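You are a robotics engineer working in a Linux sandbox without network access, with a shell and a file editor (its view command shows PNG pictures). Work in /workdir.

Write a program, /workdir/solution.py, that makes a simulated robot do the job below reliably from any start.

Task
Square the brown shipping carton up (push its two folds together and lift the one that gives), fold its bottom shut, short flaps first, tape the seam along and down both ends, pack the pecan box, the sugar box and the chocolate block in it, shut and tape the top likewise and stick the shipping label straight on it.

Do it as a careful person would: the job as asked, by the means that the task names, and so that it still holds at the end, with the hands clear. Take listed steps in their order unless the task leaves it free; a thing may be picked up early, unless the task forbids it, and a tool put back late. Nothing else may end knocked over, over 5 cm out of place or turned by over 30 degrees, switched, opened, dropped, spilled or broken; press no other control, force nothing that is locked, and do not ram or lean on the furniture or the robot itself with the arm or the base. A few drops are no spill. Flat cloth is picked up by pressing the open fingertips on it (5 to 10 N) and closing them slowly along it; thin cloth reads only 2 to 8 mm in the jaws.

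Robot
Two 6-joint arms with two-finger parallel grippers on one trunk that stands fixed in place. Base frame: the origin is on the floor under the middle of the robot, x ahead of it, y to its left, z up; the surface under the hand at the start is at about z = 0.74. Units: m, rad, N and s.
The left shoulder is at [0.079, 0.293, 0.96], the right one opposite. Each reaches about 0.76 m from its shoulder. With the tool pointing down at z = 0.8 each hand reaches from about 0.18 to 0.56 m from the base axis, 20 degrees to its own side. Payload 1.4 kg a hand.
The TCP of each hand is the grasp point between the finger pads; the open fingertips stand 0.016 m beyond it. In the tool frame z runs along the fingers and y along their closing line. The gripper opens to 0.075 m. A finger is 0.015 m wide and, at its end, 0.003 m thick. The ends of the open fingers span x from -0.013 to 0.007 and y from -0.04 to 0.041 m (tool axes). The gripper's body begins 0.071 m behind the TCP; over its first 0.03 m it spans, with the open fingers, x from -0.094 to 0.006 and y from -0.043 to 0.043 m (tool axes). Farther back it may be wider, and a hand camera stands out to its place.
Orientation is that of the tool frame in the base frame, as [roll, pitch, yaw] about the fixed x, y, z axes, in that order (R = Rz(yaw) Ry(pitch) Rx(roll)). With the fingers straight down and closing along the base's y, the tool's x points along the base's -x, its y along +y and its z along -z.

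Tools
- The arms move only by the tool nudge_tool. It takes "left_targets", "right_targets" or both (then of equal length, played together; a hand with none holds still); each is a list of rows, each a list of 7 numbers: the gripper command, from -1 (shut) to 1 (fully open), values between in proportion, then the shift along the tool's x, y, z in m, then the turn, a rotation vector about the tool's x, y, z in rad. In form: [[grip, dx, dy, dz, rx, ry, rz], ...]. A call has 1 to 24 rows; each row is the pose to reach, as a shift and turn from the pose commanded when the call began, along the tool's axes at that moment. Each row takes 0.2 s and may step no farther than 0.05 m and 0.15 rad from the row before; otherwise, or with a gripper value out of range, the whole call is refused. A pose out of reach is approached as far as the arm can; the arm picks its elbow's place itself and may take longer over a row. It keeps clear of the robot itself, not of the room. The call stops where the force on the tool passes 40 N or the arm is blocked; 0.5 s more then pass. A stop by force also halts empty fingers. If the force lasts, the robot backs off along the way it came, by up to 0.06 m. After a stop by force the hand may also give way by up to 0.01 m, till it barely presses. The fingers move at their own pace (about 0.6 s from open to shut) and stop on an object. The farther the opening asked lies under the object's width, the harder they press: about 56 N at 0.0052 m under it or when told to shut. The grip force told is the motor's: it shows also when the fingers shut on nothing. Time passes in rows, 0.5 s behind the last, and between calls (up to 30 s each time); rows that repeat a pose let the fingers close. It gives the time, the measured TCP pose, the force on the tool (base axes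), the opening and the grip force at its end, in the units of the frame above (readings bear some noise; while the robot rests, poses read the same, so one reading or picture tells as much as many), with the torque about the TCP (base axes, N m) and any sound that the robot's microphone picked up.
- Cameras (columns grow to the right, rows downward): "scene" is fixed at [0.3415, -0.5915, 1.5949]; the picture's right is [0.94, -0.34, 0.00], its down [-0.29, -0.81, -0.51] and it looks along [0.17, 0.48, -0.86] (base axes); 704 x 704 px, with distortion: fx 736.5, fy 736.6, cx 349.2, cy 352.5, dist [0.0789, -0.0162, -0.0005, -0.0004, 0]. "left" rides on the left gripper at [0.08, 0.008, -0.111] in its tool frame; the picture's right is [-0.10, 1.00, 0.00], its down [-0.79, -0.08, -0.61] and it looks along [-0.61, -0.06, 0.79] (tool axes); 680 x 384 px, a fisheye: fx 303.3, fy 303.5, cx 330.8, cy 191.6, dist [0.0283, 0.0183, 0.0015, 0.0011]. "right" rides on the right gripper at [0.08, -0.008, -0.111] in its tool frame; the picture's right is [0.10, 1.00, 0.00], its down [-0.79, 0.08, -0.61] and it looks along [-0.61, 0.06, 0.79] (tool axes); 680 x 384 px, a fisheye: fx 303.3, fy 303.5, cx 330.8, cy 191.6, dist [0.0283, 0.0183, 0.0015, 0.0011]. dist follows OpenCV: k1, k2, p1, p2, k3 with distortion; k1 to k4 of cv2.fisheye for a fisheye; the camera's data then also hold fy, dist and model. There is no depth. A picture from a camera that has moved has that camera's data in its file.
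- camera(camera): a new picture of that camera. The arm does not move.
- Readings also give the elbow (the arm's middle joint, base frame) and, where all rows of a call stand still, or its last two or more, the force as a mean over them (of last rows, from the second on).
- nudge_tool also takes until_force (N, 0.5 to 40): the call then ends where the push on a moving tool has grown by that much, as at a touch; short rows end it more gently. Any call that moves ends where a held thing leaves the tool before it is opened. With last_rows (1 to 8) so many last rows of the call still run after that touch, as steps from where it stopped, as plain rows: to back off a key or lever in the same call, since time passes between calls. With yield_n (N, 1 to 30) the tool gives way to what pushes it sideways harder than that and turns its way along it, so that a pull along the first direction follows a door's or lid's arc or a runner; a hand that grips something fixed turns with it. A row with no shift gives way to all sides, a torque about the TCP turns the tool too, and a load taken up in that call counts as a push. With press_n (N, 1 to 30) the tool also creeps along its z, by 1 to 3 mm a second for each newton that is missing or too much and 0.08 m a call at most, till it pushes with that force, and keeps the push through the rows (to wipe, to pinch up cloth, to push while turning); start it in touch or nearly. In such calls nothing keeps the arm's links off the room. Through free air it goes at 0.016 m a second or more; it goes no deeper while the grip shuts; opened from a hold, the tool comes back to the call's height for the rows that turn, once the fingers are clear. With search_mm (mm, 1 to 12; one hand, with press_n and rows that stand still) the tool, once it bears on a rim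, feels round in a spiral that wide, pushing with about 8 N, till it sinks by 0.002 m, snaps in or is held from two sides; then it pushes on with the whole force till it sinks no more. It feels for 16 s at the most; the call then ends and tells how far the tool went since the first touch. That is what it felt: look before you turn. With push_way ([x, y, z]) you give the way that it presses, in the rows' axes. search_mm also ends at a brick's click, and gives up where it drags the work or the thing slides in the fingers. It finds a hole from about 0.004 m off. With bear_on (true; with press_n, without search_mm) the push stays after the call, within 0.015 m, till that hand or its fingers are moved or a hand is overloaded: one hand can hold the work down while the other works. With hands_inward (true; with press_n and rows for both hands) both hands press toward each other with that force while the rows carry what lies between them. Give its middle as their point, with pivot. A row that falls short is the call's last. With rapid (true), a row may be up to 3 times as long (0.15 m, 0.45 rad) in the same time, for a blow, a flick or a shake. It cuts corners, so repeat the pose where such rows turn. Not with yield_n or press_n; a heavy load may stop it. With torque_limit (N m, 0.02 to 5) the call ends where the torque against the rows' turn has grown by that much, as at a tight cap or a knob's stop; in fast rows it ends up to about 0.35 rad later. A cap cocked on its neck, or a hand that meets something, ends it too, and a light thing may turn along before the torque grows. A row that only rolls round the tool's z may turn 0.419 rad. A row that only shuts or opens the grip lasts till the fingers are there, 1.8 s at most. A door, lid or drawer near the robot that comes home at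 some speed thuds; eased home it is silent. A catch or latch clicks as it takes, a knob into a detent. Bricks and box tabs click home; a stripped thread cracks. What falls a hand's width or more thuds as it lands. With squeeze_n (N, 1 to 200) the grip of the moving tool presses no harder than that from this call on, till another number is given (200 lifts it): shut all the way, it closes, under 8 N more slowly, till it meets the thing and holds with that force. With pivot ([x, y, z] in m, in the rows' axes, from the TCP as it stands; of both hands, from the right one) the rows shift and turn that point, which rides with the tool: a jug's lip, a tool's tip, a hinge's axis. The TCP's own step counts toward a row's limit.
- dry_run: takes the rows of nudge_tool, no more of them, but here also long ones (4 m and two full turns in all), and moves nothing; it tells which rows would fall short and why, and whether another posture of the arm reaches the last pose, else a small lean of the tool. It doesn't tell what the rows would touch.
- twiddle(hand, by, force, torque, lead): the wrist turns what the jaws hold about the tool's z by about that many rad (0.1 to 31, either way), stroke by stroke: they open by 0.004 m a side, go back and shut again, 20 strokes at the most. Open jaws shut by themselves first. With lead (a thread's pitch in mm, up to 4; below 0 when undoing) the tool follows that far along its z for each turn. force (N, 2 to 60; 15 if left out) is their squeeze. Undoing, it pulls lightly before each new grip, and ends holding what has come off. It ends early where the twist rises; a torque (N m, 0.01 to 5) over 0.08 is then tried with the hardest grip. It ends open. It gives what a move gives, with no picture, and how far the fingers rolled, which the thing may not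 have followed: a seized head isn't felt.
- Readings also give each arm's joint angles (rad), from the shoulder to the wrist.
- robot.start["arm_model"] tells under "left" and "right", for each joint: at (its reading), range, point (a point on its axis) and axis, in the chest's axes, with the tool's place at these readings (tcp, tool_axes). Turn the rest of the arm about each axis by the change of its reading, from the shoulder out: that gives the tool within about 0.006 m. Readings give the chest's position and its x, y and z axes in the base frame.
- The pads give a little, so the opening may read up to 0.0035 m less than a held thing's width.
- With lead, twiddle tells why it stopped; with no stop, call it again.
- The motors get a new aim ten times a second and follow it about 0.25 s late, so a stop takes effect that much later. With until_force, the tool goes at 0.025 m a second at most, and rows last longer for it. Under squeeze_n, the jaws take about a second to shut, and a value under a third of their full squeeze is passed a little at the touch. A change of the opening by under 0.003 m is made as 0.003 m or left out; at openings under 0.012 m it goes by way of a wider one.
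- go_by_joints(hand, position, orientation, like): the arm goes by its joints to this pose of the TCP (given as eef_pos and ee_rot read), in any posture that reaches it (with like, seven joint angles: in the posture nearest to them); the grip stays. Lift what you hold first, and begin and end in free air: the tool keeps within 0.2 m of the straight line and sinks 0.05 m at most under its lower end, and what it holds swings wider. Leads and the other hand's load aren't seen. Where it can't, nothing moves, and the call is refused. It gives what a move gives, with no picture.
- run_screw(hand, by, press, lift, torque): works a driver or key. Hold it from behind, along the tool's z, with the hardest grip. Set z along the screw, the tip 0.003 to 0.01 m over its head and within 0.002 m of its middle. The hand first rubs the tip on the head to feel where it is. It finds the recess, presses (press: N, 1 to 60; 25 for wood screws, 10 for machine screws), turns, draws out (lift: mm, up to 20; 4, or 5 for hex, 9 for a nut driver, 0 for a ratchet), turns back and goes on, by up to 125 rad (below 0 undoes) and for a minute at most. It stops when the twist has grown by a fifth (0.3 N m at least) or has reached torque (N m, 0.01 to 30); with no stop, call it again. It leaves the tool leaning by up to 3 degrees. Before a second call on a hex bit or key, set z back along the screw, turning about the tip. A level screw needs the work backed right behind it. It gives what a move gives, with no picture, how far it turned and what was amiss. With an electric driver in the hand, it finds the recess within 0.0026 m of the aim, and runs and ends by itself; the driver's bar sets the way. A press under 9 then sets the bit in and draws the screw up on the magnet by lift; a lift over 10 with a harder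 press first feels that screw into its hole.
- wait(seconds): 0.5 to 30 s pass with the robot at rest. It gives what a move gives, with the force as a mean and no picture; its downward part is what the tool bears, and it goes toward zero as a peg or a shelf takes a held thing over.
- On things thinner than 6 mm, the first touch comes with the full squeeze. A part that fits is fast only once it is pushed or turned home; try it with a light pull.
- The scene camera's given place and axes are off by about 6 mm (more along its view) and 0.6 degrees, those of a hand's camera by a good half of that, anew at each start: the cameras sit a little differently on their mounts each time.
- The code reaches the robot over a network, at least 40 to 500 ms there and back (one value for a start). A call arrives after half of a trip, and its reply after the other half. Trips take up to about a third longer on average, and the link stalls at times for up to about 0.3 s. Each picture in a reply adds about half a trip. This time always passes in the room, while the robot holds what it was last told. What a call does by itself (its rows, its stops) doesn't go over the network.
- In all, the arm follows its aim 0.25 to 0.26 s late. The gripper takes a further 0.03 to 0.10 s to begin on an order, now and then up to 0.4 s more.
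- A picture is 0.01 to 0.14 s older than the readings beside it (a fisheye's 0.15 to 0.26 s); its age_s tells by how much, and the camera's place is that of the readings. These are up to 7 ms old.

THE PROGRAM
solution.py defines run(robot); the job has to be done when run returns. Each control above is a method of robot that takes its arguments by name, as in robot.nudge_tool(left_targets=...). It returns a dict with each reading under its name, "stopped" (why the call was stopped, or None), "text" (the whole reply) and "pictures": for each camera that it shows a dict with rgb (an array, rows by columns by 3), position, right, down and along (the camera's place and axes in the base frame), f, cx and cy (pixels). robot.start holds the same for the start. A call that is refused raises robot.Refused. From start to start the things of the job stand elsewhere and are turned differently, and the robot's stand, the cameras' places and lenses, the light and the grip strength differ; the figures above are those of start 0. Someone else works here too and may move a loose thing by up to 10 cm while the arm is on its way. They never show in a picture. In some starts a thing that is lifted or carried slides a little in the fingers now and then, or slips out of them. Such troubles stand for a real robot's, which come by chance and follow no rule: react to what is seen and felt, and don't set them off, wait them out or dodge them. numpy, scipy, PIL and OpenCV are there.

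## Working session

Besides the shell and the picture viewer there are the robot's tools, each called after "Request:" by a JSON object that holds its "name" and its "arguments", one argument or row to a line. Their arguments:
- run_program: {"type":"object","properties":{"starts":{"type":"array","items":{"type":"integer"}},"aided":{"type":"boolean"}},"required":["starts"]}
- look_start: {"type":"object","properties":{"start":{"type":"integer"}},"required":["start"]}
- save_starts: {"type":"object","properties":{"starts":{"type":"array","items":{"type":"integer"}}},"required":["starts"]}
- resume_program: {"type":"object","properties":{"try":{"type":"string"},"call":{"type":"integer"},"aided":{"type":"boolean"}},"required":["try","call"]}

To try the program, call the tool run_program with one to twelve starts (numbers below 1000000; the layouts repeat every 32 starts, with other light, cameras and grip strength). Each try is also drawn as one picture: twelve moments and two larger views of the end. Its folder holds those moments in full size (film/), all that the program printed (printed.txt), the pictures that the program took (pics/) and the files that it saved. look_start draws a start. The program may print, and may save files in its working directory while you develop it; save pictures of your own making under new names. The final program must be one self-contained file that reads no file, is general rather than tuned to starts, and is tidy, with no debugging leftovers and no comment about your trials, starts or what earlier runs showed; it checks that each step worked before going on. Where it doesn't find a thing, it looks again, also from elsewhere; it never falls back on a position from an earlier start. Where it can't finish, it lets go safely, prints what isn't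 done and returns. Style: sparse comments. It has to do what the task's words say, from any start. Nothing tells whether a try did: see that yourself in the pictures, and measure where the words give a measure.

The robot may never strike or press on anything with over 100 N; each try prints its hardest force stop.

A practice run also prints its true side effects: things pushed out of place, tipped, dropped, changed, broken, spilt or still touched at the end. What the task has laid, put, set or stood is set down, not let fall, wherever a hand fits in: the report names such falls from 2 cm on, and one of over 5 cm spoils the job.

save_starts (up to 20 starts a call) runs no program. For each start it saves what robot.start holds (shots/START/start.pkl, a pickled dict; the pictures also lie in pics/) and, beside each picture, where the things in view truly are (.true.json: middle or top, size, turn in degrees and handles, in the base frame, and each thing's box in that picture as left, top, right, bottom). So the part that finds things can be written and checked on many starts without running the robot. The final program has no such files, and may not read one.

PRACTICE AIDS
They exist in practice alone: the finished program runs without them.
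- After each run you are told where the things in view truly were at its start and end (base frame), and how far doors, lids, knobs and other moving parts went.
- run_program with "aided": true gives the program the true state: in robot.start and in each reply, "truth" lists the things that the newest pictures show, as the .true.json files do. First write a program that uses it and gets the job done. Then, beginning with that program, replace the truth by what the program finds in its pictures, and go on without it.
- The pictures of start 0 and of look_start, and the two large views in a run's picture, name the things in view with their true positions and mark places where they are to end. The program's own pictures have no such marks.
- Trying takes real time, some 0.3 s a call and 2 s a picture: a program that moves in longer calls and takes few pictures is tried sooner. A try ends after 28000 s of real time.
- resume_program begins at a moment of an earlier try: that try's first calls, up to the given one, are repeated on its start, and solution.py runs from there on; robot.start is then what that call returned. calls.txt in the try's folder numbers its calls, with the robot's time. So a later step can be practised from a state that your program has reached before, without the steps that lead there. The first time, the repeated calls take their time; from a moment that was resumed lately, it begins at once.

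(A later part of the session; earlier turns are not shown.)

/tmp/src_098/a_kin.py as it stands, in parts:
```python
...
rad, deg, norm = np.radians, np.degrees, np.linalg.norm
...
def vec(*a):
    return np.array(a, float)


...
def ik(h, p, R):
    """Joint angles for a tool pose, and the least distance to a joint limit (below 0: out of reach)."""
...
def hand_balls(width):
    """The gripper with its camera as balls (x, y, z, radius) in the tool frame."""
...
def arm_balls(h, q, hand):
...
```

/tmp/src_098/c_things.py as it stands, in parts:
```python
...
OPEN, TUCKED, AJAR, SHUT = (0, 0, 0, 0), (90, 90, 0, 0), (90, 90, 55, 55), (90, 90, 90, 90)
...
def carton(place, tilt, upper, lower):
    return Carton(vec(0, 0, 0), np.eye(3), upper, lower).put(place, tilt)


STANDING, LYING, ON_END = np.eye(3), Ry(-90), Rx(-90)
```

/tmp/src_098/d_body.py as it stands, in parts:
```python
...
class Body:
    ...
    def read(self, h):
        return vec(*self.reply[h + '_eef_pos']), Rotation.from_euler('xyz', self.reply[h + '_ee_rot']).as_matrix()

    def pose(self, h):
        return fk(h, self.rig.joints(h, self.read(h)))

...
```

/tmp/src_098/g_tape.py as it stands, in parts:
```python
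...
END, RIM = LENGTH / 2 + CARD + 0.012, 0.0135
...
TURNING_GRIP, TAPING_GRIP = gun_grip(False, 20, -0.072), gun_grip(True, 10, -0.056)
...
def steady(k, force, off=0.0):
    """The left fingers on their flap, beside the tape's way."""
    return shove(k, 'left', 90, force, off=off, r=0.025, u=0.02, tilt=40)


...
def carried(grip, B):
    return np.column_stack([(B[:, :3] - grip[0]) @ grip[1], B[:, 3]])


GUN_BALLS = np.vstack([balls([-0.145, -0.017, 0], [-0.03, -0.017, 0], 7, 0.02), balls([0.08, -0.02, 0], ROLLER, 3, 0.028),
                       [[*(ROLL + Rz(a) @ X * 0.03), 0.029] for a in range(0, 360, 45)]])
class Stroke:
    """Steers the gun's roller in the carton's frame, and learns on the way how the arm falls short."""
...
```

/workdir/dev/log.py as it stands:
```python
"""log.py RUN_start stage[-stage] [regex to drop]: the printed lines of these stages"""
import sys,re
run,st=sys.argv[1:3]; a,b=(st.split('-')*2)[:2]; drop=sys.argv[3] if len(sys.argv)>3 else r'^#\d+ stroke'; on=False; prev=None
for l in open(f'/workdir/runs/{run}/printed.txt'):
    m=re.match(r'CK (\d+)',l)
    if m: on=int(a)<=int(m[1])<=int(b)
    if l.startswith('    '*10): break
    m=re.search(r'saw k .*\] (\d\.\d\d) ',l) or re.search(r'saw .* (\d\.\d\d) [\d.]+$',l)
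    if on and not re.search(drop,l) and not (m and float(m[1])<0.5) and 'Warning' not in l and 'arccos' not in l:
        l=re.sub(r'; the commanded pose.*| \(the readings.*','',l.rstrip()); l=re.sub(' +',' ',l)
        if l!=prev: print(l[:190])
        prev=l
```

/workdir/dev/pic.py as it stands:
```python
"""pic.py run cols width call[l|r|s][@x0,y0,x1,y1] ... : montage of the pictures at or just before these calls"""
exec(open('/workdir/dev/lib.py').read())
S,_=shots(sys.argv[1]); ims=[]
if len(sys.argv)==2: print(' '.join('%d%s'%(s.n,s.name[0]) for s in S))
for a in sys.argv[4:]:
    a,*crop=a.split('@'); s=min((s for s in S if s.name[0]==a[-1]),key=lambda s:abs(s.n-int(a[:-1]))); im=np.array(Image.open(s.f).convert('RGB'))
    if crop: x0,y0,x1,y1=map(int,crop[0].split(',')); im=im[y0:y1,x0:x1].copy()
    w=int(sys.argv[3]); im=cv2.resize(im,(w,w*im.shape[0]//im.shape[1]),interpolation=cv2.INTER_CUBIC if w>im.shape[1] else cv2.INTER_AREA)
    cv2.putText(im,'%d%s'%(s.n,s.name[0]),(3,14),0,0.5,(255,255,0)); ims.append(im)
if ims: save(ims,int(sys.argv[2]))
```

```bash
cd /workdir; python3 dev/pic.py 098_start26 | tr ' ' '\n' | awk -F'[a-z]' '$1>605 && $1<625' | tr '\n' ' '; python3 dev/pic.py 098_start26 2 680 611s@100,100,600,600 619s@100,100,600,600 611l 619l; cat src/d_body.py
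```

```text
611s 619s 621s # ---------------------------------------------------------------- moving

EMPTY = np.zeros((0, 4))
FRICTION = vec(0.3, 0.5, 0.5, 0.06, 0.04, 0.04)
JOINT_REACH = vec(0.45, 0.45, 0.35, 0.25, 0.2, 0.1)


class Slipped(Trouble):
    """What a hand held has left it."""


def margin(h, poses):
    return min(ik(h, *pose)[1] for pose in poses)


def choose(options, cost, worth, enough):
    """The option of the most worth less cost; its worth is the least of the figures that worth(option) gives, and enough at most."""
    best, most = None, -np.inf
    for price, option in sorted(((cost(option), option) for option in options), key=lambda pair: pair[0]):
        if enough - price <= most:
            break
        value = enough
        for figure in worth(option):
            value = min(value, figure)
            if value - price <= most:
                break
        else:
            best, most = option, value - price
    choose.most = most  # DEV
    return best


def find_way(q0, q1, room, want):
    """Joint angles by which to pass from q0 to q1 so that room(q) stays over want, or over what the ends have."""
    ends = [(q, room(q) - 0.003) for q in (q0, q1)]

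    def span(a, b):
        return norm((a - b) * JOINT_REACH)

    def free(a, b):
        n = int(span(a, b) / 0.015) + 1
        between = (a + (b - a) * i / n for i in sorted(range(1, n + 1), key=lambda i: -(i & -i)))
        return all(room(q) > min(want, *(gap + 0.15 * span(q, end) for end, gap in ends)) for q in between)

    if free(q0, q1):
        return [q1]
    rng, trees = np.random.default_rng(0), [[[q0]], [[q1]]]
    for turn in range(1500):
        this, that = trees[turn % 2], trees[1 - turn % 2]
        aim = np.clip(q0 + (q1 - q0) * rng.random() + rng.normal(size=6) * 0.45, LOW + 0.15, HIGH - 0.15)
        branch = min(this, key=lambda way: span(way[-1], aim))
        q = branch[-1] + (aim - branch[-1]) * min(1, rng.choice([0.04, 0.15]) / span(branch[-1], aim))
        if q[2] < 0.45 or not free(branch[-1], q):
            continue
        this.append(branch + [q])
        rest = min(that, key=lambda way: span(way[-1], q))
        if free(q, rest[-1]):
            way, short, i = (this[-1] + rest[::-1])[::1 - 2 * (turn % 2)], [], 0
            while i < len(way) - 1:
                i = next(j for j in range(len(way) - 1, i, -1) if j == i + 1 or free(way[i], way[j]))
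                short.append(way[i])
            return short
    return None


class Body:
    """Moves the arms in true poses, round what is known to be in the way."""

    def __init__(self, robot):
        self.robot, self.rig, self.reply, self.heard = robot, Rig(), robot.start, ''
        self.sent = {h: self.read(h) for h in SIDE}
        self.opening = {h: self.width(h) for h in SIDE}
        self.load = dict.fromkeys(SIDE, EMPTY)
        self.world = {'table': [box([0.77, 0, TABLE - 0.05], [1.2, 2, 0.1])]}

    def read(self, h):
        return vec(*self.reply[h + '_eef_pos']), Rotation.from_euler('xyz', self.reply[h + '_ee_rot']).as_matrix()

    def pose(self, h):
        return fk(h, self.rig.joints(h, self.read(h)))

    def aim(self, h):
        return fk(h, self.rig.joints(h, self.sent[h]))

    def tip(self, h, at=TIP):
        p, R = self.pose(h)
        return p + R @ at

    def width(self, h):
        return self.reply[h + '_width']

    def push(self, h, point, *known):
        """The force that the arm exerts at this point, from how far its joints trail their aim."""
        q = ik(h, *self.read(h))[0]
        spare = (ik(h, *self.sent[h])[0] - q) * STIFFNESS - sum(torques(h, q, *load) for load in known)
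        return np.linalg.lstsq(np.column_stack([torques(h, q, point, e) / FRICTION for e in np.eye(3)]), spare / FRICTION, rcond=None)[0]

    def wait(self, seconds):
        self.reply = self.robot.wait(seconds=seconds)

    def rows(self, ways, step, turn):
        """The poses of both hands in steps, as the robot has to read them."""
        rows, at = {h: [] for h in ways}, {h: self.aim(h) for h in ways}
        for i in range(max(map(len, ways.values()))):
            to = {h: way[min(i, len(way) - 1)] for h, way in ways.items()}
            spin = {h: logr(to[h][1] @ at[h][1].T) for h in ways}
            n = int(max(max(norm(to[h][0] - at[h][0]) / step, norm(spin[h]) / turn) for h in ways) - 1e-6) + 1
            for h, (p, R) in at.items():
                poses = [(p + (to[h][0] - p) * t, rotv(spin[h] * t) @ R) for t in np.arange(1, n + 1) / n]
                if margin(h, poses) < -0.12:
                    raise Trouble(f'the {h} hand cannot reach {to[h][0].round(2)}')
                rows[h] += [self.rig.reading(h, pose) for pose in poses]
            at = to
        return rows

    def move(self, ways, step=0.015, turn=0.1, opening=None, at_once=False, **options):
        """Takes each hand through its list of poses; the jaws go to their new opening along the way.

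        A hard push has to pass within one call (at_once): an arm that ends a call far behind its aim counts as blocked.
        """
        rows, before = self.rows(ways, step, turn), dict(self.opening)
        total = max(map(len, rows.values()))
        if at_once and total > 24 and step < 0.04:
            return self.move(ways, 1.1 * step, min(0.14, 1.1 * turn), opening, at_once, **options)
        for part in np.array_split(np.arange(total), -(-total // 24)):
            targets = {}
            for h in ways:
                (p, R), widths = self.sent[h], np.linspace(before[h], (opening or before).get(h, before[h]), total + 1)[1:]
                targets[h + '_targets'] = [vec(np.clip(widths[i] / 0.0375 - 1, -1, 1), *R.T @ (rows[h][i][0] - p),
                                               *logr(R.T @ rows[h][i][1])).tolist() for i in part]
                self.opening[h] = widths[part[-1]]
            self.reply = self.robot.nudge_tool(**targets, **options)
            self.heard += str(self.reply.get('heard') or '')
            self.sent.update({h: rows[h][part[-1]] for h in ways})
            why = self.reply['stopped'] or next((text for key, text in self.reply.items() if 'out of reach' in key), None)
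            if why:
                idle = {h: [self.aim(h)] for h in SIDE if h not in ways and self.reply['stopped']}
                self.sent = {h: self.read(h) if h in ways or h in idle else self.sent[h] for h in SIDE}
                if any(norm(self.aim(h)[0] - way[0][0]) > 0.01 for h, way in idle.items()):
                    self.move({**{h: [self.aim(h)] for h in ways}, **idle})
                if 'left the tool' in str(why):
                    self.load = dict.fromkeys(SIDE, EMPTY)
                    raise Slipped(why)
                raise Trouble(why)

    def go(self, h, *poses, opening=None, **options):
        self.move({h: poses}, opening=None if opening is None else {h: opening}, **options)

    def jaws(self, h, opening, **options):
        self.go(h, self.aim(h), opening=opening, **options)

    def settle(self, h, pose):
        """Goes to a pose through free air, and makes up for most of what the joints' friction leaves."""
        self.go(h, pose)
        for _ in range(2):
            short = pose[0] - self.pose(h)[0]
            if norm(short) > 0.002:
                self.go(h, (self.aim(h)[0] + 0.7 * np.clip(short, -0.008, 0.008), pose[1]))

    def shape(self, h, width=None):
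        return np.vstack([hand_balls(self.width(h) if width is None else width), self.load[h]])

    def boxes(self, *but):
        return [b for name, boxes in self.world.items() if name not in but for b in boxes]

    def room(self, h, but=(), width=None, alone=False):
        """A function of the joint angles: how far this arm stays from everything else."""
        hand, boxes, o = self.shape(h, width), self.boxes(*but), OTHER[h]
        other = arm_balls(o, ik(o, *self.pose(o))[0], self.shape(o))

        def gap(q):
            B = arm_balls(h, q, hand)
            trunk = (distance(TRUNK, B[:len(hand), :3]) - B[:len(hand), 3]).min()
            return min((distance(boxes, B[:, :3]) - B[:, 3]).min(), 1 if alone else apart(B, other), trunk, 5 * trunk)
        return gap

    def ease(self, h, poses, but=(), width=None):
        """One figure, in m, for how well poses keep off things and off the joints' limits."""
        solved = [ik(h, *pose) for pose in poses]
        least = 0.1 * (min(m for _, m in solved) - 0.03)
        if least < 0:
            return least - 0.05
        room = self.room(h, but, width, alone=True)
        return min(least, *(room(q) for q, _ in solved))

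    def travel(self, h, pose, opening=None):
        """Takes a hand to a pose by a free way."""
        if opening is not None and abs(opening - self.opening[h]) > 0.003:
            self.jaws(h, opening)
        q0, (q1, spare), room = ik(h, *self.aim(h))[0], ik(h, *pose), self.room(h)
        if norm((q1 - q0) * JOINT_REACH) < 0.002:
            return
        way = spare > 0 and (find_way(q0, q1, room, 0.03) or find_way(q0, q1, room, 0.01))
        if not way:
            raise Trouble(f'the {h} hand has no free way to {pose[0].round(2)}')
        poses = [self.aim(h)]
        for a, b in zip([q0] + way, way):
            fine = [fk(h, q) for q in np.linspace(a, b, int(np.abs(b - a).max() / 0.01) + 2)]
            for this, (p, R) in zip(fine, fine[1:]):
                if norm(p - poses[-1][0]) > 0.04 or norm(logr(R @ poses[-1][1].T)) > 0.135:
                    poses.append(this)
            poses.append(fine[-1])
        self.go(h, *poses[1:], step=0.045, turn=0.14)
        self.arrive(h, 0.07 if len(self.load[h]) else 0.016)

    def arrive(self, h, within):
        """Lets the arm come to rest; if it stays off its aim, that is given to it anew."""
        def off():
            return norm(self.read(h)[0] - self.sent[h][0])

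        if off() > within / 2:
            self.log_off(h, off())  # DEV
            self.wait(0.5)
        if off() > within:
            self.log_off(h, off(), True)  # DEV
            with suppress(self.robot.Refused):
                self.reply = self.robot.go_by_joints(hand=h, position=self.sent[h][0].tolist(), like=list(self.reply[h + '_joint angles']),
                                                     orientation=Rotation.from_matrix(self.sent[h][1]).as_euler('xyz').tolist())
            self.log_off(h, off(), True)  # DEV
            if self.reply['stopped']:
                self.sent = {h: self.read(h) for h in SIDE}
            if self.reply['stopped'] or off() > within + 0.025:
                raise Trouble(f'the {h} hand does not get to its place')

    def withdraw(self, h, by=0.05, opening=None, aside=np.zeros(3)):
        """Lets off the push and backs the hand away along its fingers."""
        if opening is not None:
            self.go(h, self.pose(h))
            self.jaws(h, opening)
        p, R = self.pose(h)
        ends = (back((p + share * aside, R), share * by) for share in (1, 0.75, 0.5))
        self.go(h, next((end for end in ends if margin(h, [end]) > 0), (p, R)), step=0.02)

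    def let_go(self):
        """Lets off all push at once, opens the jaws if they hold something, and backs both hands away."""
        with suppress(Trouble):
            self.move({h: [self.pose(h)] for h in SIDE})
        for h in SIDE:
            with suppress(Trouble):
                self.load[h] = EMPTY
                self.withdraw(h, 0.06, max(self.opening[h], self.width(h) + 0.015) if self.width(h) > 0.001 else 0)
```

View /tmp/a.png

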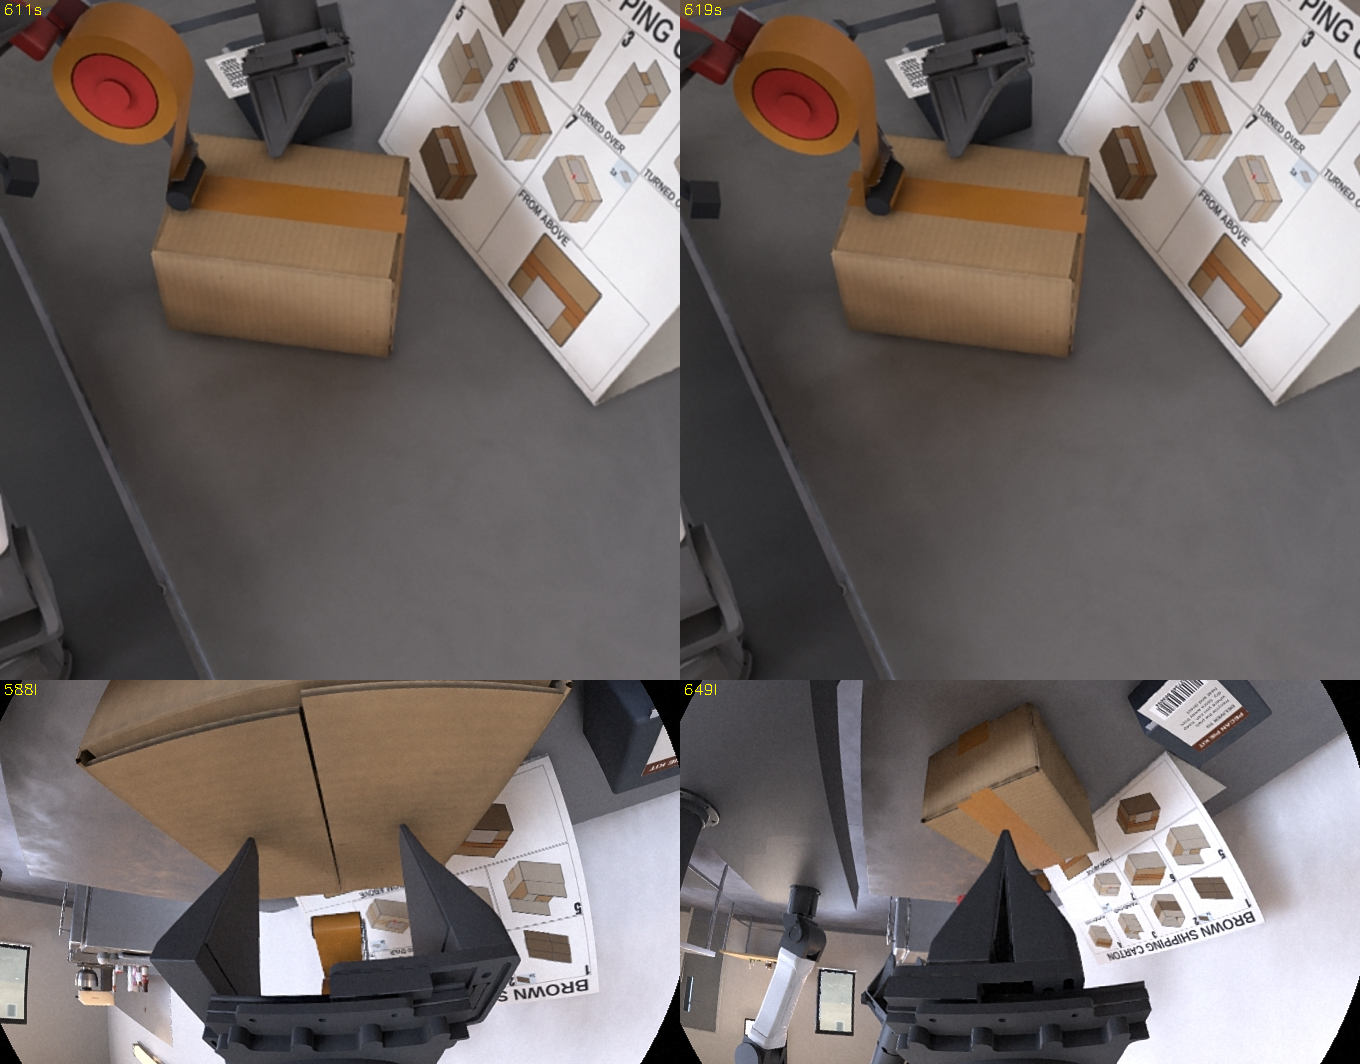

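```bash
cd /workdir; sed -n '/^def balls/,$p' src/a_kin.py; cat > /tmp/t.py <<'E'
exec(open('/workdir/dev/lib.py').read())
def clear(k, L, show=False):
    st=Stroke(None,k,TAPING_GRIP)
    hand=np.vstack([hand_balls(0.022),carried(TAPING_GRIP,GUN_BALLS)])
    ql,ml=ik('left',*L); BL=arm_balls('left',ql,hand_balls(0))
    best=(9,)
    for step in ((0.1,RIM,42),(END+0.01,RIM,40),(END+0.008,-0.011,40),(END,-0.048,40),(END,-0.048,60),(END+0.04,-0.04,60),(END+0.04,0.05,60)):
        q,m=ik('right',*st.pose(*step)); B=arm_balls('right',q,hand)
        D=norm(B[:,None,:3]-BL[None,:,:3],axis=2)-B[:,3][:,None]-BL[:,3][None]
        i,j=np.unravel_index(D.argmin(),D.shape)
        best=min(best,(round(D.min()*1e3),step,int(i),len(hand_balls(0)),len(hand),int(j),round(ml,2)))
    return best
for lower in (SHUT,OPEN):
  for place in ((0.412,0.019,52),(0.42,0.02,57),(0.42,0.02,65),(0.45,0,57),(0.45,0,65),(0.42,-0.03,57),(0.42,-0.03,52)):
    k=carton(vec(*place),STANDING,SHUT,lower)
    print(lower[0],place,clear(k,steady(k,20)))
E
python3 /tmp/t.py; grep -h "roller true" runs/098_start*/printed.txt | awk '{print $(NF-8),$(NF-7),$(NF-6),$(NF-5),$(NF-4)}' | head -0; for s in 8 12 13 16 17 20 21 23 25 26; do grep -h "spanned c" runs/098_start$s/printed.txt | cut -d' ' -f3-6 | head -2| tr '\n' ' '; echo; done
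```

```text
def balls(a, b, n, r, r2=None):
    return np.column_stack([np.linspace(a, b, n), np.linspace(r, r2 or r, n)])


def apart(A, B):
    """The gap between two sets of balls."""
    return (cdist(A[:, :3], B[:, :3]) - A[:, 3:] - B[:, 3]).min()


# ---------------------------------------------------------------- the arms

DOWN = frame(-Z, -X)
TIP = vec(0, 0, 0.016)
LOW = vec(-2.583, -1.536, 0.035, -1.536, 0.035, -2.059)
HIGH = vec(3.019, 2.059, 3.054, 1.536, 3.107, 2.059)
STIFFNESS = vec(80, 80, 80, 10, 10, 10)
TRUNK = [box([0, 0, 0.8], [0.1, 0.1, 1.6]), box([0.06, 0, 0.872], [0.23, 0.9, 0.054]),
         *(box([0.06, y, 0.95], [0.11, 0.11, 0.12]) for y in (-0.3, 0.3))]


def ik(h, p, R):
    """Joint angles for a tool pose, and the least distance to a joint limit (below 0: out of reach)."""
    s, z = SIDE[h], R[:, 2]
    w = p - 0.1663 * z - 0.044 * R[:, 0] - vec(0.06, 0.3 * s, 0.96)
    az = np.arctan2(w[1], w[0])
    e, n = vec(np.cos(az), np.sin(az), 0), vec(-np.sin(az), np.cos(az), 0)
    pitch = np.arctan2(z @ e, z[2]) % (2 * np.pi)
    a, b = w @ e - 0.02 - 0.074 * np.sin(pitch), w[2] - 0.074 * np.cos(pitch)
    l1, l2 = 0.264, np.hypot(0.06, 0.245)
    c = (a * a + b * b - l1 * l1 - l2 * l2) / (2 * l1 * l2)
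    bend = np.arccos(np.clip(c, -1, 1))
    q2 = np.arctan2(a, b) - np.arctan2(l2 * np.sin(bend), l1 + l2 * np.cos(bend))
    q3 = bend + np.arctan2(0.06, 0.245)
    x0 = np.cos(pitch) * e - np.sin(pitch) * Z
    q6 = -s * np.arctan2(R[:, 0] @ cross(z, x0), R[:, 0] @ x0)
    q = vec(-s * az, q2, q3, pitch - q2 - q3, np.arccos(np.clip(-s * (z @ n), -1, 1)), q6)
    return q, min((q - LOW).min(), (HIGH - q).min(), 10 * (l1 + l2 - np.hypot(a, b)) - 0.015)


def links(h, q):
    """Shoulder, elbow, fourth joint and wrist."""
    e = vec(np.cos(q[0]), -SIDE[h] * np.sin(q[0]), 0)
    upper, fore, across, last = (np.sin(t) * e + np.cos(t) * Z
                                 for t in (q[1], q[1] + q[2], q[1] + q[2] + np.pi / 2, q[1] + q[2] + q[3]))
    shoulder = vec(0.06, 0.3 * SIDE[h], 0.96) + 0.02 * e
    elbow = shoulder + 0.264 * upper
    fourth = elbow + 0.245 * fore - 0.06 * across
    return shoulder, elbow, fourth, fourth + 0.074 * last


def fk(h, q):
    s = SIDE[h]
    R = rotv(Z * -s * q[0]) @ rotv(Y * q[1:4].sum()) @ rotv(X * s * (np.pi / 2 - q[4])) @ rotv(Z * -s * q[5])
    return links(h, q)[3] + 0.1663 * R[:, 2] + 0.044 * R[:, 0], R


def axes(h, q):
    """A point on each joint's axis, and its direction."""
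    s = SIDE[h]
    shoulder, elbow, fourth, wrist = links(h, q)
    A = rotv(Z * -s * q[0])
    B = A @ rotv(Y * q[1:4].sum())
    z = B @ rotv(X * s * (np.pi / 2 - q[4])) @ Z
    return (np.array([vec(0.06, 0.3 * s, 0.96), shoulder, elbow, fourth, wrist, wrist]),
            np.array([-s * Z, A @ Y, A @ Y, A @ Y, -s * B @ X, -s * z]))


def torques(h, q, point, force):
    P, A = axes(h, q)
    return (A * np.cross(point - P, force)).sum(1)


def own_weight(h, q):
    """Roughly the torques that the arm's weight puts on its joints."""
    P, A = axes(h, q)
    p, R = fk(h, q)
    middles = np.array([(P[1] + P[2]) / 2, (P[2] + P[3]) / 2, (P[3] + P[4]) / 2, p + R @ vec(-0.04, 0, -0.11)])
    borne = vec(14, 10, 4.5, 8) * (np.arange(6)[:, None] < [2, 3, 4, 6])
    levers = borne @ middles - borne.sum(1)[:, None] * P
    return A[:, 1] * levers[:, 0] - A[:, 0] * levers[:, 1]


def loaded(h, p, R, *loads):
    """The pose to command so that the soft arm rests at (p, R) while it exerts these (point, force) loads."""
    q = ik(h, p, R)[0]
    return fk(h, q + sum(torques(h, q, point, force) for point, force in loads) / STIFFNESS)


def touch(h, point, R, force=np.zeros(3), at=TIP):
    """The command that brings the tool's point `at` to `point`, pushing with `force`."""
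    return loaded(h, point - R @ at, R, (point, force))


def back(pose, by):
    return pose[0] - by * pose[1][:, 2], pose[1]


def hand_balls(width):
    """The gripper with its camera as balls (x, y, z, radius) in the tool frame."""
    parts = [balls([-0.044, 0, -0.11], [-0.044, 0, -0.15], 3, 0.03), balls([0, 0, -0.118], [0.08, 0, -0.115], 6, 0.01, 0.019)]
    for s, (x0, x1) in itertools.product((-1, 1), ((0.002, -0.005), (-0.004, -0.044), (-0.008, -0.083))):
        parts.append(balls([x0, s * (width / 2 + 0.002), 0.012], [x1, s * (width / 2 + 0.012), -0.052], 7, 0.005, 0.013))
    parts += [balls([-0.081, y, -0.086], [-0.007, y, -0.086], 5, 0.017) for y in (-0.029, 0, 0.029)]
    return np.vstack(parts)


def arm_balls(h, q, hand):
    p, R = fk(h, q)
    shoulder, elbow, fourth, wrist = links(h, q)
    motor = unit(cross(rotv(Z * -SIDE[h] * q[0]) @ Y, wrist - fourth))
    return np.vstack([np.column_stack([p + hand[:, :3] @ R.T, hand[:, 3]]),
                      balls(shoulder, elbow, 5, 0.05), balls(elbow, fourth, 8, 0.05, 0.04), balls(fourth, wrist, 2, 0.04),
                      balls(wrist - 0.03 * motor, wrist - 0.065 * motor, 2, 0.037)])


90 (0.412, 0.019, 52) (-17, (0.1255, -0.048, 40), 66, 66, 84, 68, np.float64(0.69))
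90 (0.42, 0.02, 57) (8, (0.1255, -0.048, 40), 66, 66, 84, 68, np.float64(0.77))
90 (0.42, 0.02, 65) (9,)
90 (0.45, 0, 57) (9,)
90 (0.45, 0, 65) (9,)
90 (0.42, -0.03, 57) (9,)
90 (0.42, -0.03, 52) (9,)
0 (0.412, 0.019, 52) (-3, (0.1255, -0.048, 40), 67, 66, 84, 69, np.float64(0.42))
0 (0.42, 0.02, 57) (9,)
0 (0.42, 0.02, 65) (9,)
0 (0.45, 0, 57) (9,)
0 (0.45, 0, 65) (9,)
0 (0.42, -0.03, 57) (9,)
0 (0.42, -0.03, 52) (9,)
c(452 7 876) y65 c(449 -6 797) y62 
c(460 4 876) y64 c(456 -2 797) y63 
c(452 -6 876) y65 c(449 -6 797) y61 
c(452 -4 876) y61 c(447 -12 797) y60 
c(443 -3 876) y65 c(446 6 797) y63 
c(455 -2 876) y64 c(444 -15 797) y60 
c(469 6 876) y65 c(459 -8 797) y61 
c(456 -7 876) y64 c(442 -9 797) y62 
c(459 5 876) y60 c(442 -21 797) y63 
c(443 -5 876) y61 c(412 19 797) y52 
```

```bash
cd /workdir; cat src/h_pack.py; python3 dev/log.py 098_start27 6 "shoved" | cut -c1-200 | head -40; grep -n "pecan" runs/098_start27/printed.txt | head -8
```

```text
# ---------------------------------------------------------------- packing

class Stowage(NamedTuple):
    """Which hand packs a thing, where in the carton, and how it holds and leans it."""
    hand: str
    v: float
    u: float
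    along: float
    tilt: float
    lean: float


STOWAGE = {'pecan box': Stowage('left', 0.05, 0.012, -0.03, 12, 14),
           'sugar box': Stowage('right', -0.025, 0.052, 0.018, 20, 0),
           'chocolate block': Stowage('left', -0.025, -0.054, 0.02, 20, 0)}


def goods_grip(name):
    """The tool's pose in the frame of the thing, whose x points to the camera's side."""
    s = STOWAGE[name]
    return vec(s.along, 0, GOODS[name][2] / 2 - 0.004), frame(vec(-sin(s.tilt), 0, -cos(s.tilt)), X)


def goods_grasp(name, place, up=0.0):
    (p, R), G = goods_grip(name), Rz(place[2])
    return vec(*place[:2], TABLE + GOODS[name][2] / 2 + up) + G @ p, G @ R


def stow(k, name, up, weight=0.0):
    """The command that holds a thing this high over its place in the carton."""
    s, size, (p, R) = STOWAGE[name], GOODS[name], goods_grip(name)
    extra = ramp(up, 0.08, 0.19) * (22 - s.tilt)
    lean = s.lean or 8 * ramp(up, 0.12, 0.2)
    G = k.R @ Ry(-lean) @ Rz(90 * SIDE[s.hand]) @ Ry(extra)
    c = k.at(s.v * (1 - 0.5 * ramp(up, *((0.02, 0.1) if s.lean else (0.055, 0.11)))), s.u - SIDE[s.hand] * 0.001 * extra, 0)
    c[2] = TABLE + 2 * CARD + size[2] / 2 + size[1] / 2 * sin(lean) + up
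    return loaded(s.hand, c + G @ p, G @ R, (c, weight * Z))


class Packer(Taper):
    """Puts the goods into the carton."""

    def grasp_for(self, name, place):
        """How much room the better of the two grips on a thing has, and the thing's place for that grip."""
        h, size = STOWAGE[name].hand, GOODS[name]
        rim = lattice(stood([box([0, 0, FEEDER_TOP], size * (1, 1, 0))], place), 0.02)
        overhead = distance(self.world['label'], rim).min() - 0.008
        return max(((min(overhead, self.ease(h, [back(goods_grasp(name, p), d) for d in (0, 0.03, 0.06)] + [goods_grasp(name, p, 0.07)],
                                             (name, 'table'), size[1] + 0.016) - 0.005), p)
                    for p in (place, place + 180 * Z)), key=lambda option: option[0])

    def in_carton(self, place, rim=0.0):
        k = self.carton
        return (np.abs((vec(*place[:2], 0) - k.c) @ k.R)[:2] < vec(WIDTH, LENGTH) / 2 + rim).all()

    def pick(self, name, attempt):
        """Takes a thing up from the table, or else draws it to where it can be taken; tells whether it is held."""
        h, size = STOWAGE[name].hand, GOODS[name]
        room, self.places[name] = self.grasp_for(name, self.places[name])
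        self.say('fetch', name, room, self.places[name])  # DEV
        if room < -0.002 * attempt:
            self.drag(h, name, size[2] * Z, 7, (-35, -15, 0, 15, 35, 145, 165, 180, 195, 215),
                      lambda place: min(place[0] - min(0.36, self.nearest), self.grasp_for(name, place)[0]))
        elif self.close_in(h, name, partial(goods_grasp, name), size[1] + 0.018, size[1], 40):
            del self.world[name]
            self.load[h] = carried(goods_grip(name), balls(X * (0.02 - size[0] / 2), X * (size[0] / 2 - 0.02), 4, 0.034))
            self.go(h, goods_grasp(name, self.places[name], 0.07))
        return len(self.load[h]) > 0

    def lower(self, name):
        """Sets a held thing down in the carton: on the floor, or else on what is in its way."""
        h, k = STOWAGE[name].hand, self.carton
        self.go(h, *(stow(k, name, up, 2) for up in between(0.19, 0.065, 6)), step=0.02)
        short = 0.7 * np.clip(stow(k, name, 0.065)[0] - self.pose(h)[0], -0.008, 0.008) * (1, 1, 0)
        for aside in (0, -0.007, -0.012):
            high, low, down = ((p + short + aside * k.v, R) for p, R in (stow(k, name, 0.06, 2), stow(k, name, 0.025, 2), stow(k, name, -0.006)))
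            self.go(h, high, low, step=0.012)
            self.say('low', short, self.pose(h)[0] - stow(k, name, 0.025)[0])  # DEV
            if self.pose(h)[0][2] < stow(k, name, 0.034)[0][2]:
                self.go(h, down, step=0.008)
                break
        self.peek('down', h)  # DEV
        self.go(h, self.pose(h))
        self.jaws(h, GOODS[name][1] + 0.008)
        self.load[h] = EMPTY

    def rise(self, name):
        """Takes the hand out of the carton."""
        h, k = STOWAGE[name].hand, self.carton
        p, R = self.pose(h)
        ups = [up for up in (0.1, 0.15, 0.19) if stow(k, name, up)[0][2] > p[2] + 0.03]
        self.go(h, (p + 0.03 * k.R @ Ry(-STOWAGE[name].lean) @ Z, R), *(stow(k, name, up) for up in ups), step=0.02)
        self.peek('out', h)  # DEV

    def put_back(self, name):
        h, place = STOWAGE[name].hand, self.places[name]
        self.travel(h, goods_grasp(name, place, 0.07))
        self.go(h, goods_grasp(name, place, -0.002))
        self.load[h] = EMPTY
        self.note(name, place)
        self.withdraw(h, 0.06, GOODS[name][1] + 0.018)

    def pack(self, name):
        h, lost = STOWAGE[name].hand, None
        for attempt in range(9):
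            self.swivel(self.carton_spot(TUCK_PLACE))
            try:
                if self.in_carton(self.find(name, [h])):
                    break
            except Trouble:
                if lost is None or not self.in_carton(lost, 0.04):
                    raise
                break
            try:
                if self.pick(name, attempt):
                    self.approach((h, stow(self.carton, name, 0.21, 2)))
                    self.lower(name)
                    self.rise(name)
                    break
            except Trouble as trouble:
                print(trouble)
                self.failed('pack', trouble)  # DEV
                lost = self.pose(h)[0]
                if self.in_carton(lost):
                    self.rise(name)
                with suppress(Slipped):
                    if len(self.load[h]):
                        self.put_back(name)
                self.jaws(h, 0.06)
                self.see_carton(self.carton)
        else:
            raise Trouble(f'the {name} cannot be picked up')
        self.world.pop(name, None)
        self.see_carton(self.carton)

CK 6 call 311 time 536 real 1085
#314 saw pecan b (438 324 -90) e(6 -10 -1) 0.94 0.7
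#314 fetch pecan box -0.008 [ 0.438 0.324 -90.008]
#314 drag pecan box [-0.029 0.041 0. ] 0.011 0.026
#316 saw pecan b (437 321 -88) e(5 -13 1) 0.88 0.3
#320 saw pecan b (446 326 -91) e(6 -8 -1) 0.94 0.5
#320 fetch pecan box -0.014 [ 0.446 0.326 -91.281]
#320 drag pecan box [-0.028 0.042 0. ] 0.011 0.021
#322 saw pecan b (447 320 -90) e(7 -14 0) 0.76 0.3
#326 saw pecan b (457 327 -90) e(6 -8 -1) 1.00 0.5
#326 fetch pecan box -0.018 [ 0.457 0.327 -89.937]
#326 drag pecan box [-0.04 0.057 0. ] 0.011 0.013
#328 saw pecan b (456 321 -85) e(5 -14 4) 0.81 0.2
#332 saw pecan b (458 326 -90) e(7 -9 -1) 1.00 0.4
#332 fetch pecan box -0.018 [ 0.458 0.326 -90.221]
#332 drag pecan box [-0.04 0.057 0. ] 0.011 0.012
#334 saw pecan b (457 321 -86) e(6 -14 3) 0.81 0.3
#338 saw pecan b (469 327 -90) e(6 -10 -1) 1.00 0.4
#338 fetch pecan box -0.018 [ 0.469 0.327 -90.475]
#338 drag pecan box [-0.058 -0.081 0. ] 0.01 0.006
#340 saw pecan b (470 322 -90) e(7 -15 -1) 0.83 0.2
#344 saw pecan b (470 326 -91) e(5 -11 -1) 1.00 0.5
#344 fetch pecan box -0.018 [ 0.47 0.326 -90.914]
#344 drag pecan box [-0.059 -0.081 0. ] 0.01 0.006
#346 saw pecan b (473 321 -92) e(8 -16 -2) 0.83 0.2
#350 saw pecan b (471 327 -91) e(6 -10 -1) 1.00 0.5
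#350 fetch pecan box -0.018 [ 0.471 0.327 -90.886]
#350 drag pecan box [-0.059 -0.081 0. ] 0.01 0.006
#352 saw pecan b (473 321 -92) e(8 -16 -2) 0.88 0.2
#356 saw pecan b (471 327 -91) e(6 -10 -1) 1.00 0.5
#356 fetch pecan box -0.018 [ 0.471 0.327 -90.908]
#356 drag pecan box [-0.059 -0.081 0. ] 0.01 0.006
#358 saw pecan b (473 321 -91) e(8 -16 -1) 0.84 0.2
#362 saw pecan b (471 326 -91) e(6 -11 -1) 1.00 0.5
#362 fetch pecan box -0.018 [ 0.471 0.326 -90.887]
#362 drag pecan box [-0.059 -0.081 0. ] 0.01 0.006
#364 saw pecan b (473 321 -93) e(8 -16 -3) 0.79 0.2
pack the pecan box: the pecan box cannot be picked up
#365 work:2124 pack:1966
#375 saw pecan b (471 325 -91) e(6 -12 -1) 1.00 0.5
6:#39 saw pecan b (442 302 -94) e(6 -14 -1) 0.88 4.4
128:#314 saw pecan b (438 324 -90) e(6 -10 -1) 0.94 0.7
129:#314 fetch pecan box -0.008 [  0.438   0.324 -90.008]
130:#314 drag pecan box [-0.029  0.041  0.   ] 0.011 0.026
131:#316 saw pecan b (437 321 -88) e(5 -13 1) 0.88 0.3
132:#320 saw pecan b (446 326 -91) e(6 -8 -1) 0.94 0.5
133:#320 fetch pecan box -0.014 [  0.446   0.326 -91.281]
134:#320 drag pecan box [-0.028  0.042  0.   ] 0.011 0.021
```

```bash
cd /workdir; sed -n 312,324p runs/098_start27/calls.txt; python3 dev/pic.py 098_start27 2 680 316l 319s@100,60,450,300 346l 349s@100,60,450,300; head -20 runs/098_start27/printed.txt | cut -c1-160
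```

```text
312 538.8 s nudge_tool
313 539.0 s camera
314 539.2 s camera
315 541.5 s nudge_tool
316 541.7 s camera
317 547.1 s nudge_tool
318 548.8 s nudge_tool
319 549.0 s camera
320 549.2 s camera
321 553.3 s nudge_tool
322 553.5 s camera
323 559.1 s nudge_tool
324 561.6 s nudge_tool
CK 0 call 0 time 0 real 0
#39 saw flat ca (421 10 -2) e(-4 -10 -2) 0.91 0.0
#39 saw leaflet (681 -19 -2) e 0.61 19.5
#39 saw label (524 296 -2) e(6 -14 -2) 0.87 4.0
#39 saw tape gu (304 -387 -171) e 0.61 9.2
#39 saw pecan b (442 302 -94) e(6 -14 -1) 0.88 4.4
#39 saw chocola (298 355 -93) e(8 -5 -1) 0.96 1.7
#39 saw sugar b (263 -279 74) e(-12 -6 -1) 0.81 2.1
CK 1 call 39 time 55 real 186
#44 saw flat ca (421 11 -2) e(-4 -9 -2) 0.86 2.8
#44 flat [ 0.421  0.011 -1.952] -> [ 0.42  0.02 20.  ] 0.009
#51 saw flat ca (421 10 -2) e(-4 -10 -2) 0.74 2.2
#59 saw flat ca (417 19 21) e(-3 -11 -2) 0.92 2.6
#59 flat [ 0.417  0.019 21.374] -> [ 0.42  0.02 20.  ] 0.009
#59 at folds [ 0.412  0.031 21.374] 0.012
#65 saw k (419 18 22) sk-87 [ 1  1 -2 -1] 0.87 2.8 | c(420 30 747) y23 th2 
#71 push (7, 17) spare -1 lag [46, 69] l(334 218 740) F[  9 -16 -16] f[-8 17 15] r(474 -132 756) F[-5 11  1] f[  6 -12  -1]
#72 push (33, 18) spare -4 lag [48, 60] l(334 218 739) F[  9 -16 -15] f[-8 16 16] r(466 -104 832) F[-5 11 -5] f[  5 -11   7]
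#75 seated l(333 221 739) F[  3  -4 -15] f[-2  4 14] r(471 -131 762) F[-1  1  1] f[0 0 0]
#76 push (45, 14) spare -6 lag [29, 61] l(334 218 739) F[  7 -13 -15] f[-8 12 16] r(458 -85 848) F[-4  8 -5] f[  2 -10   6]
```

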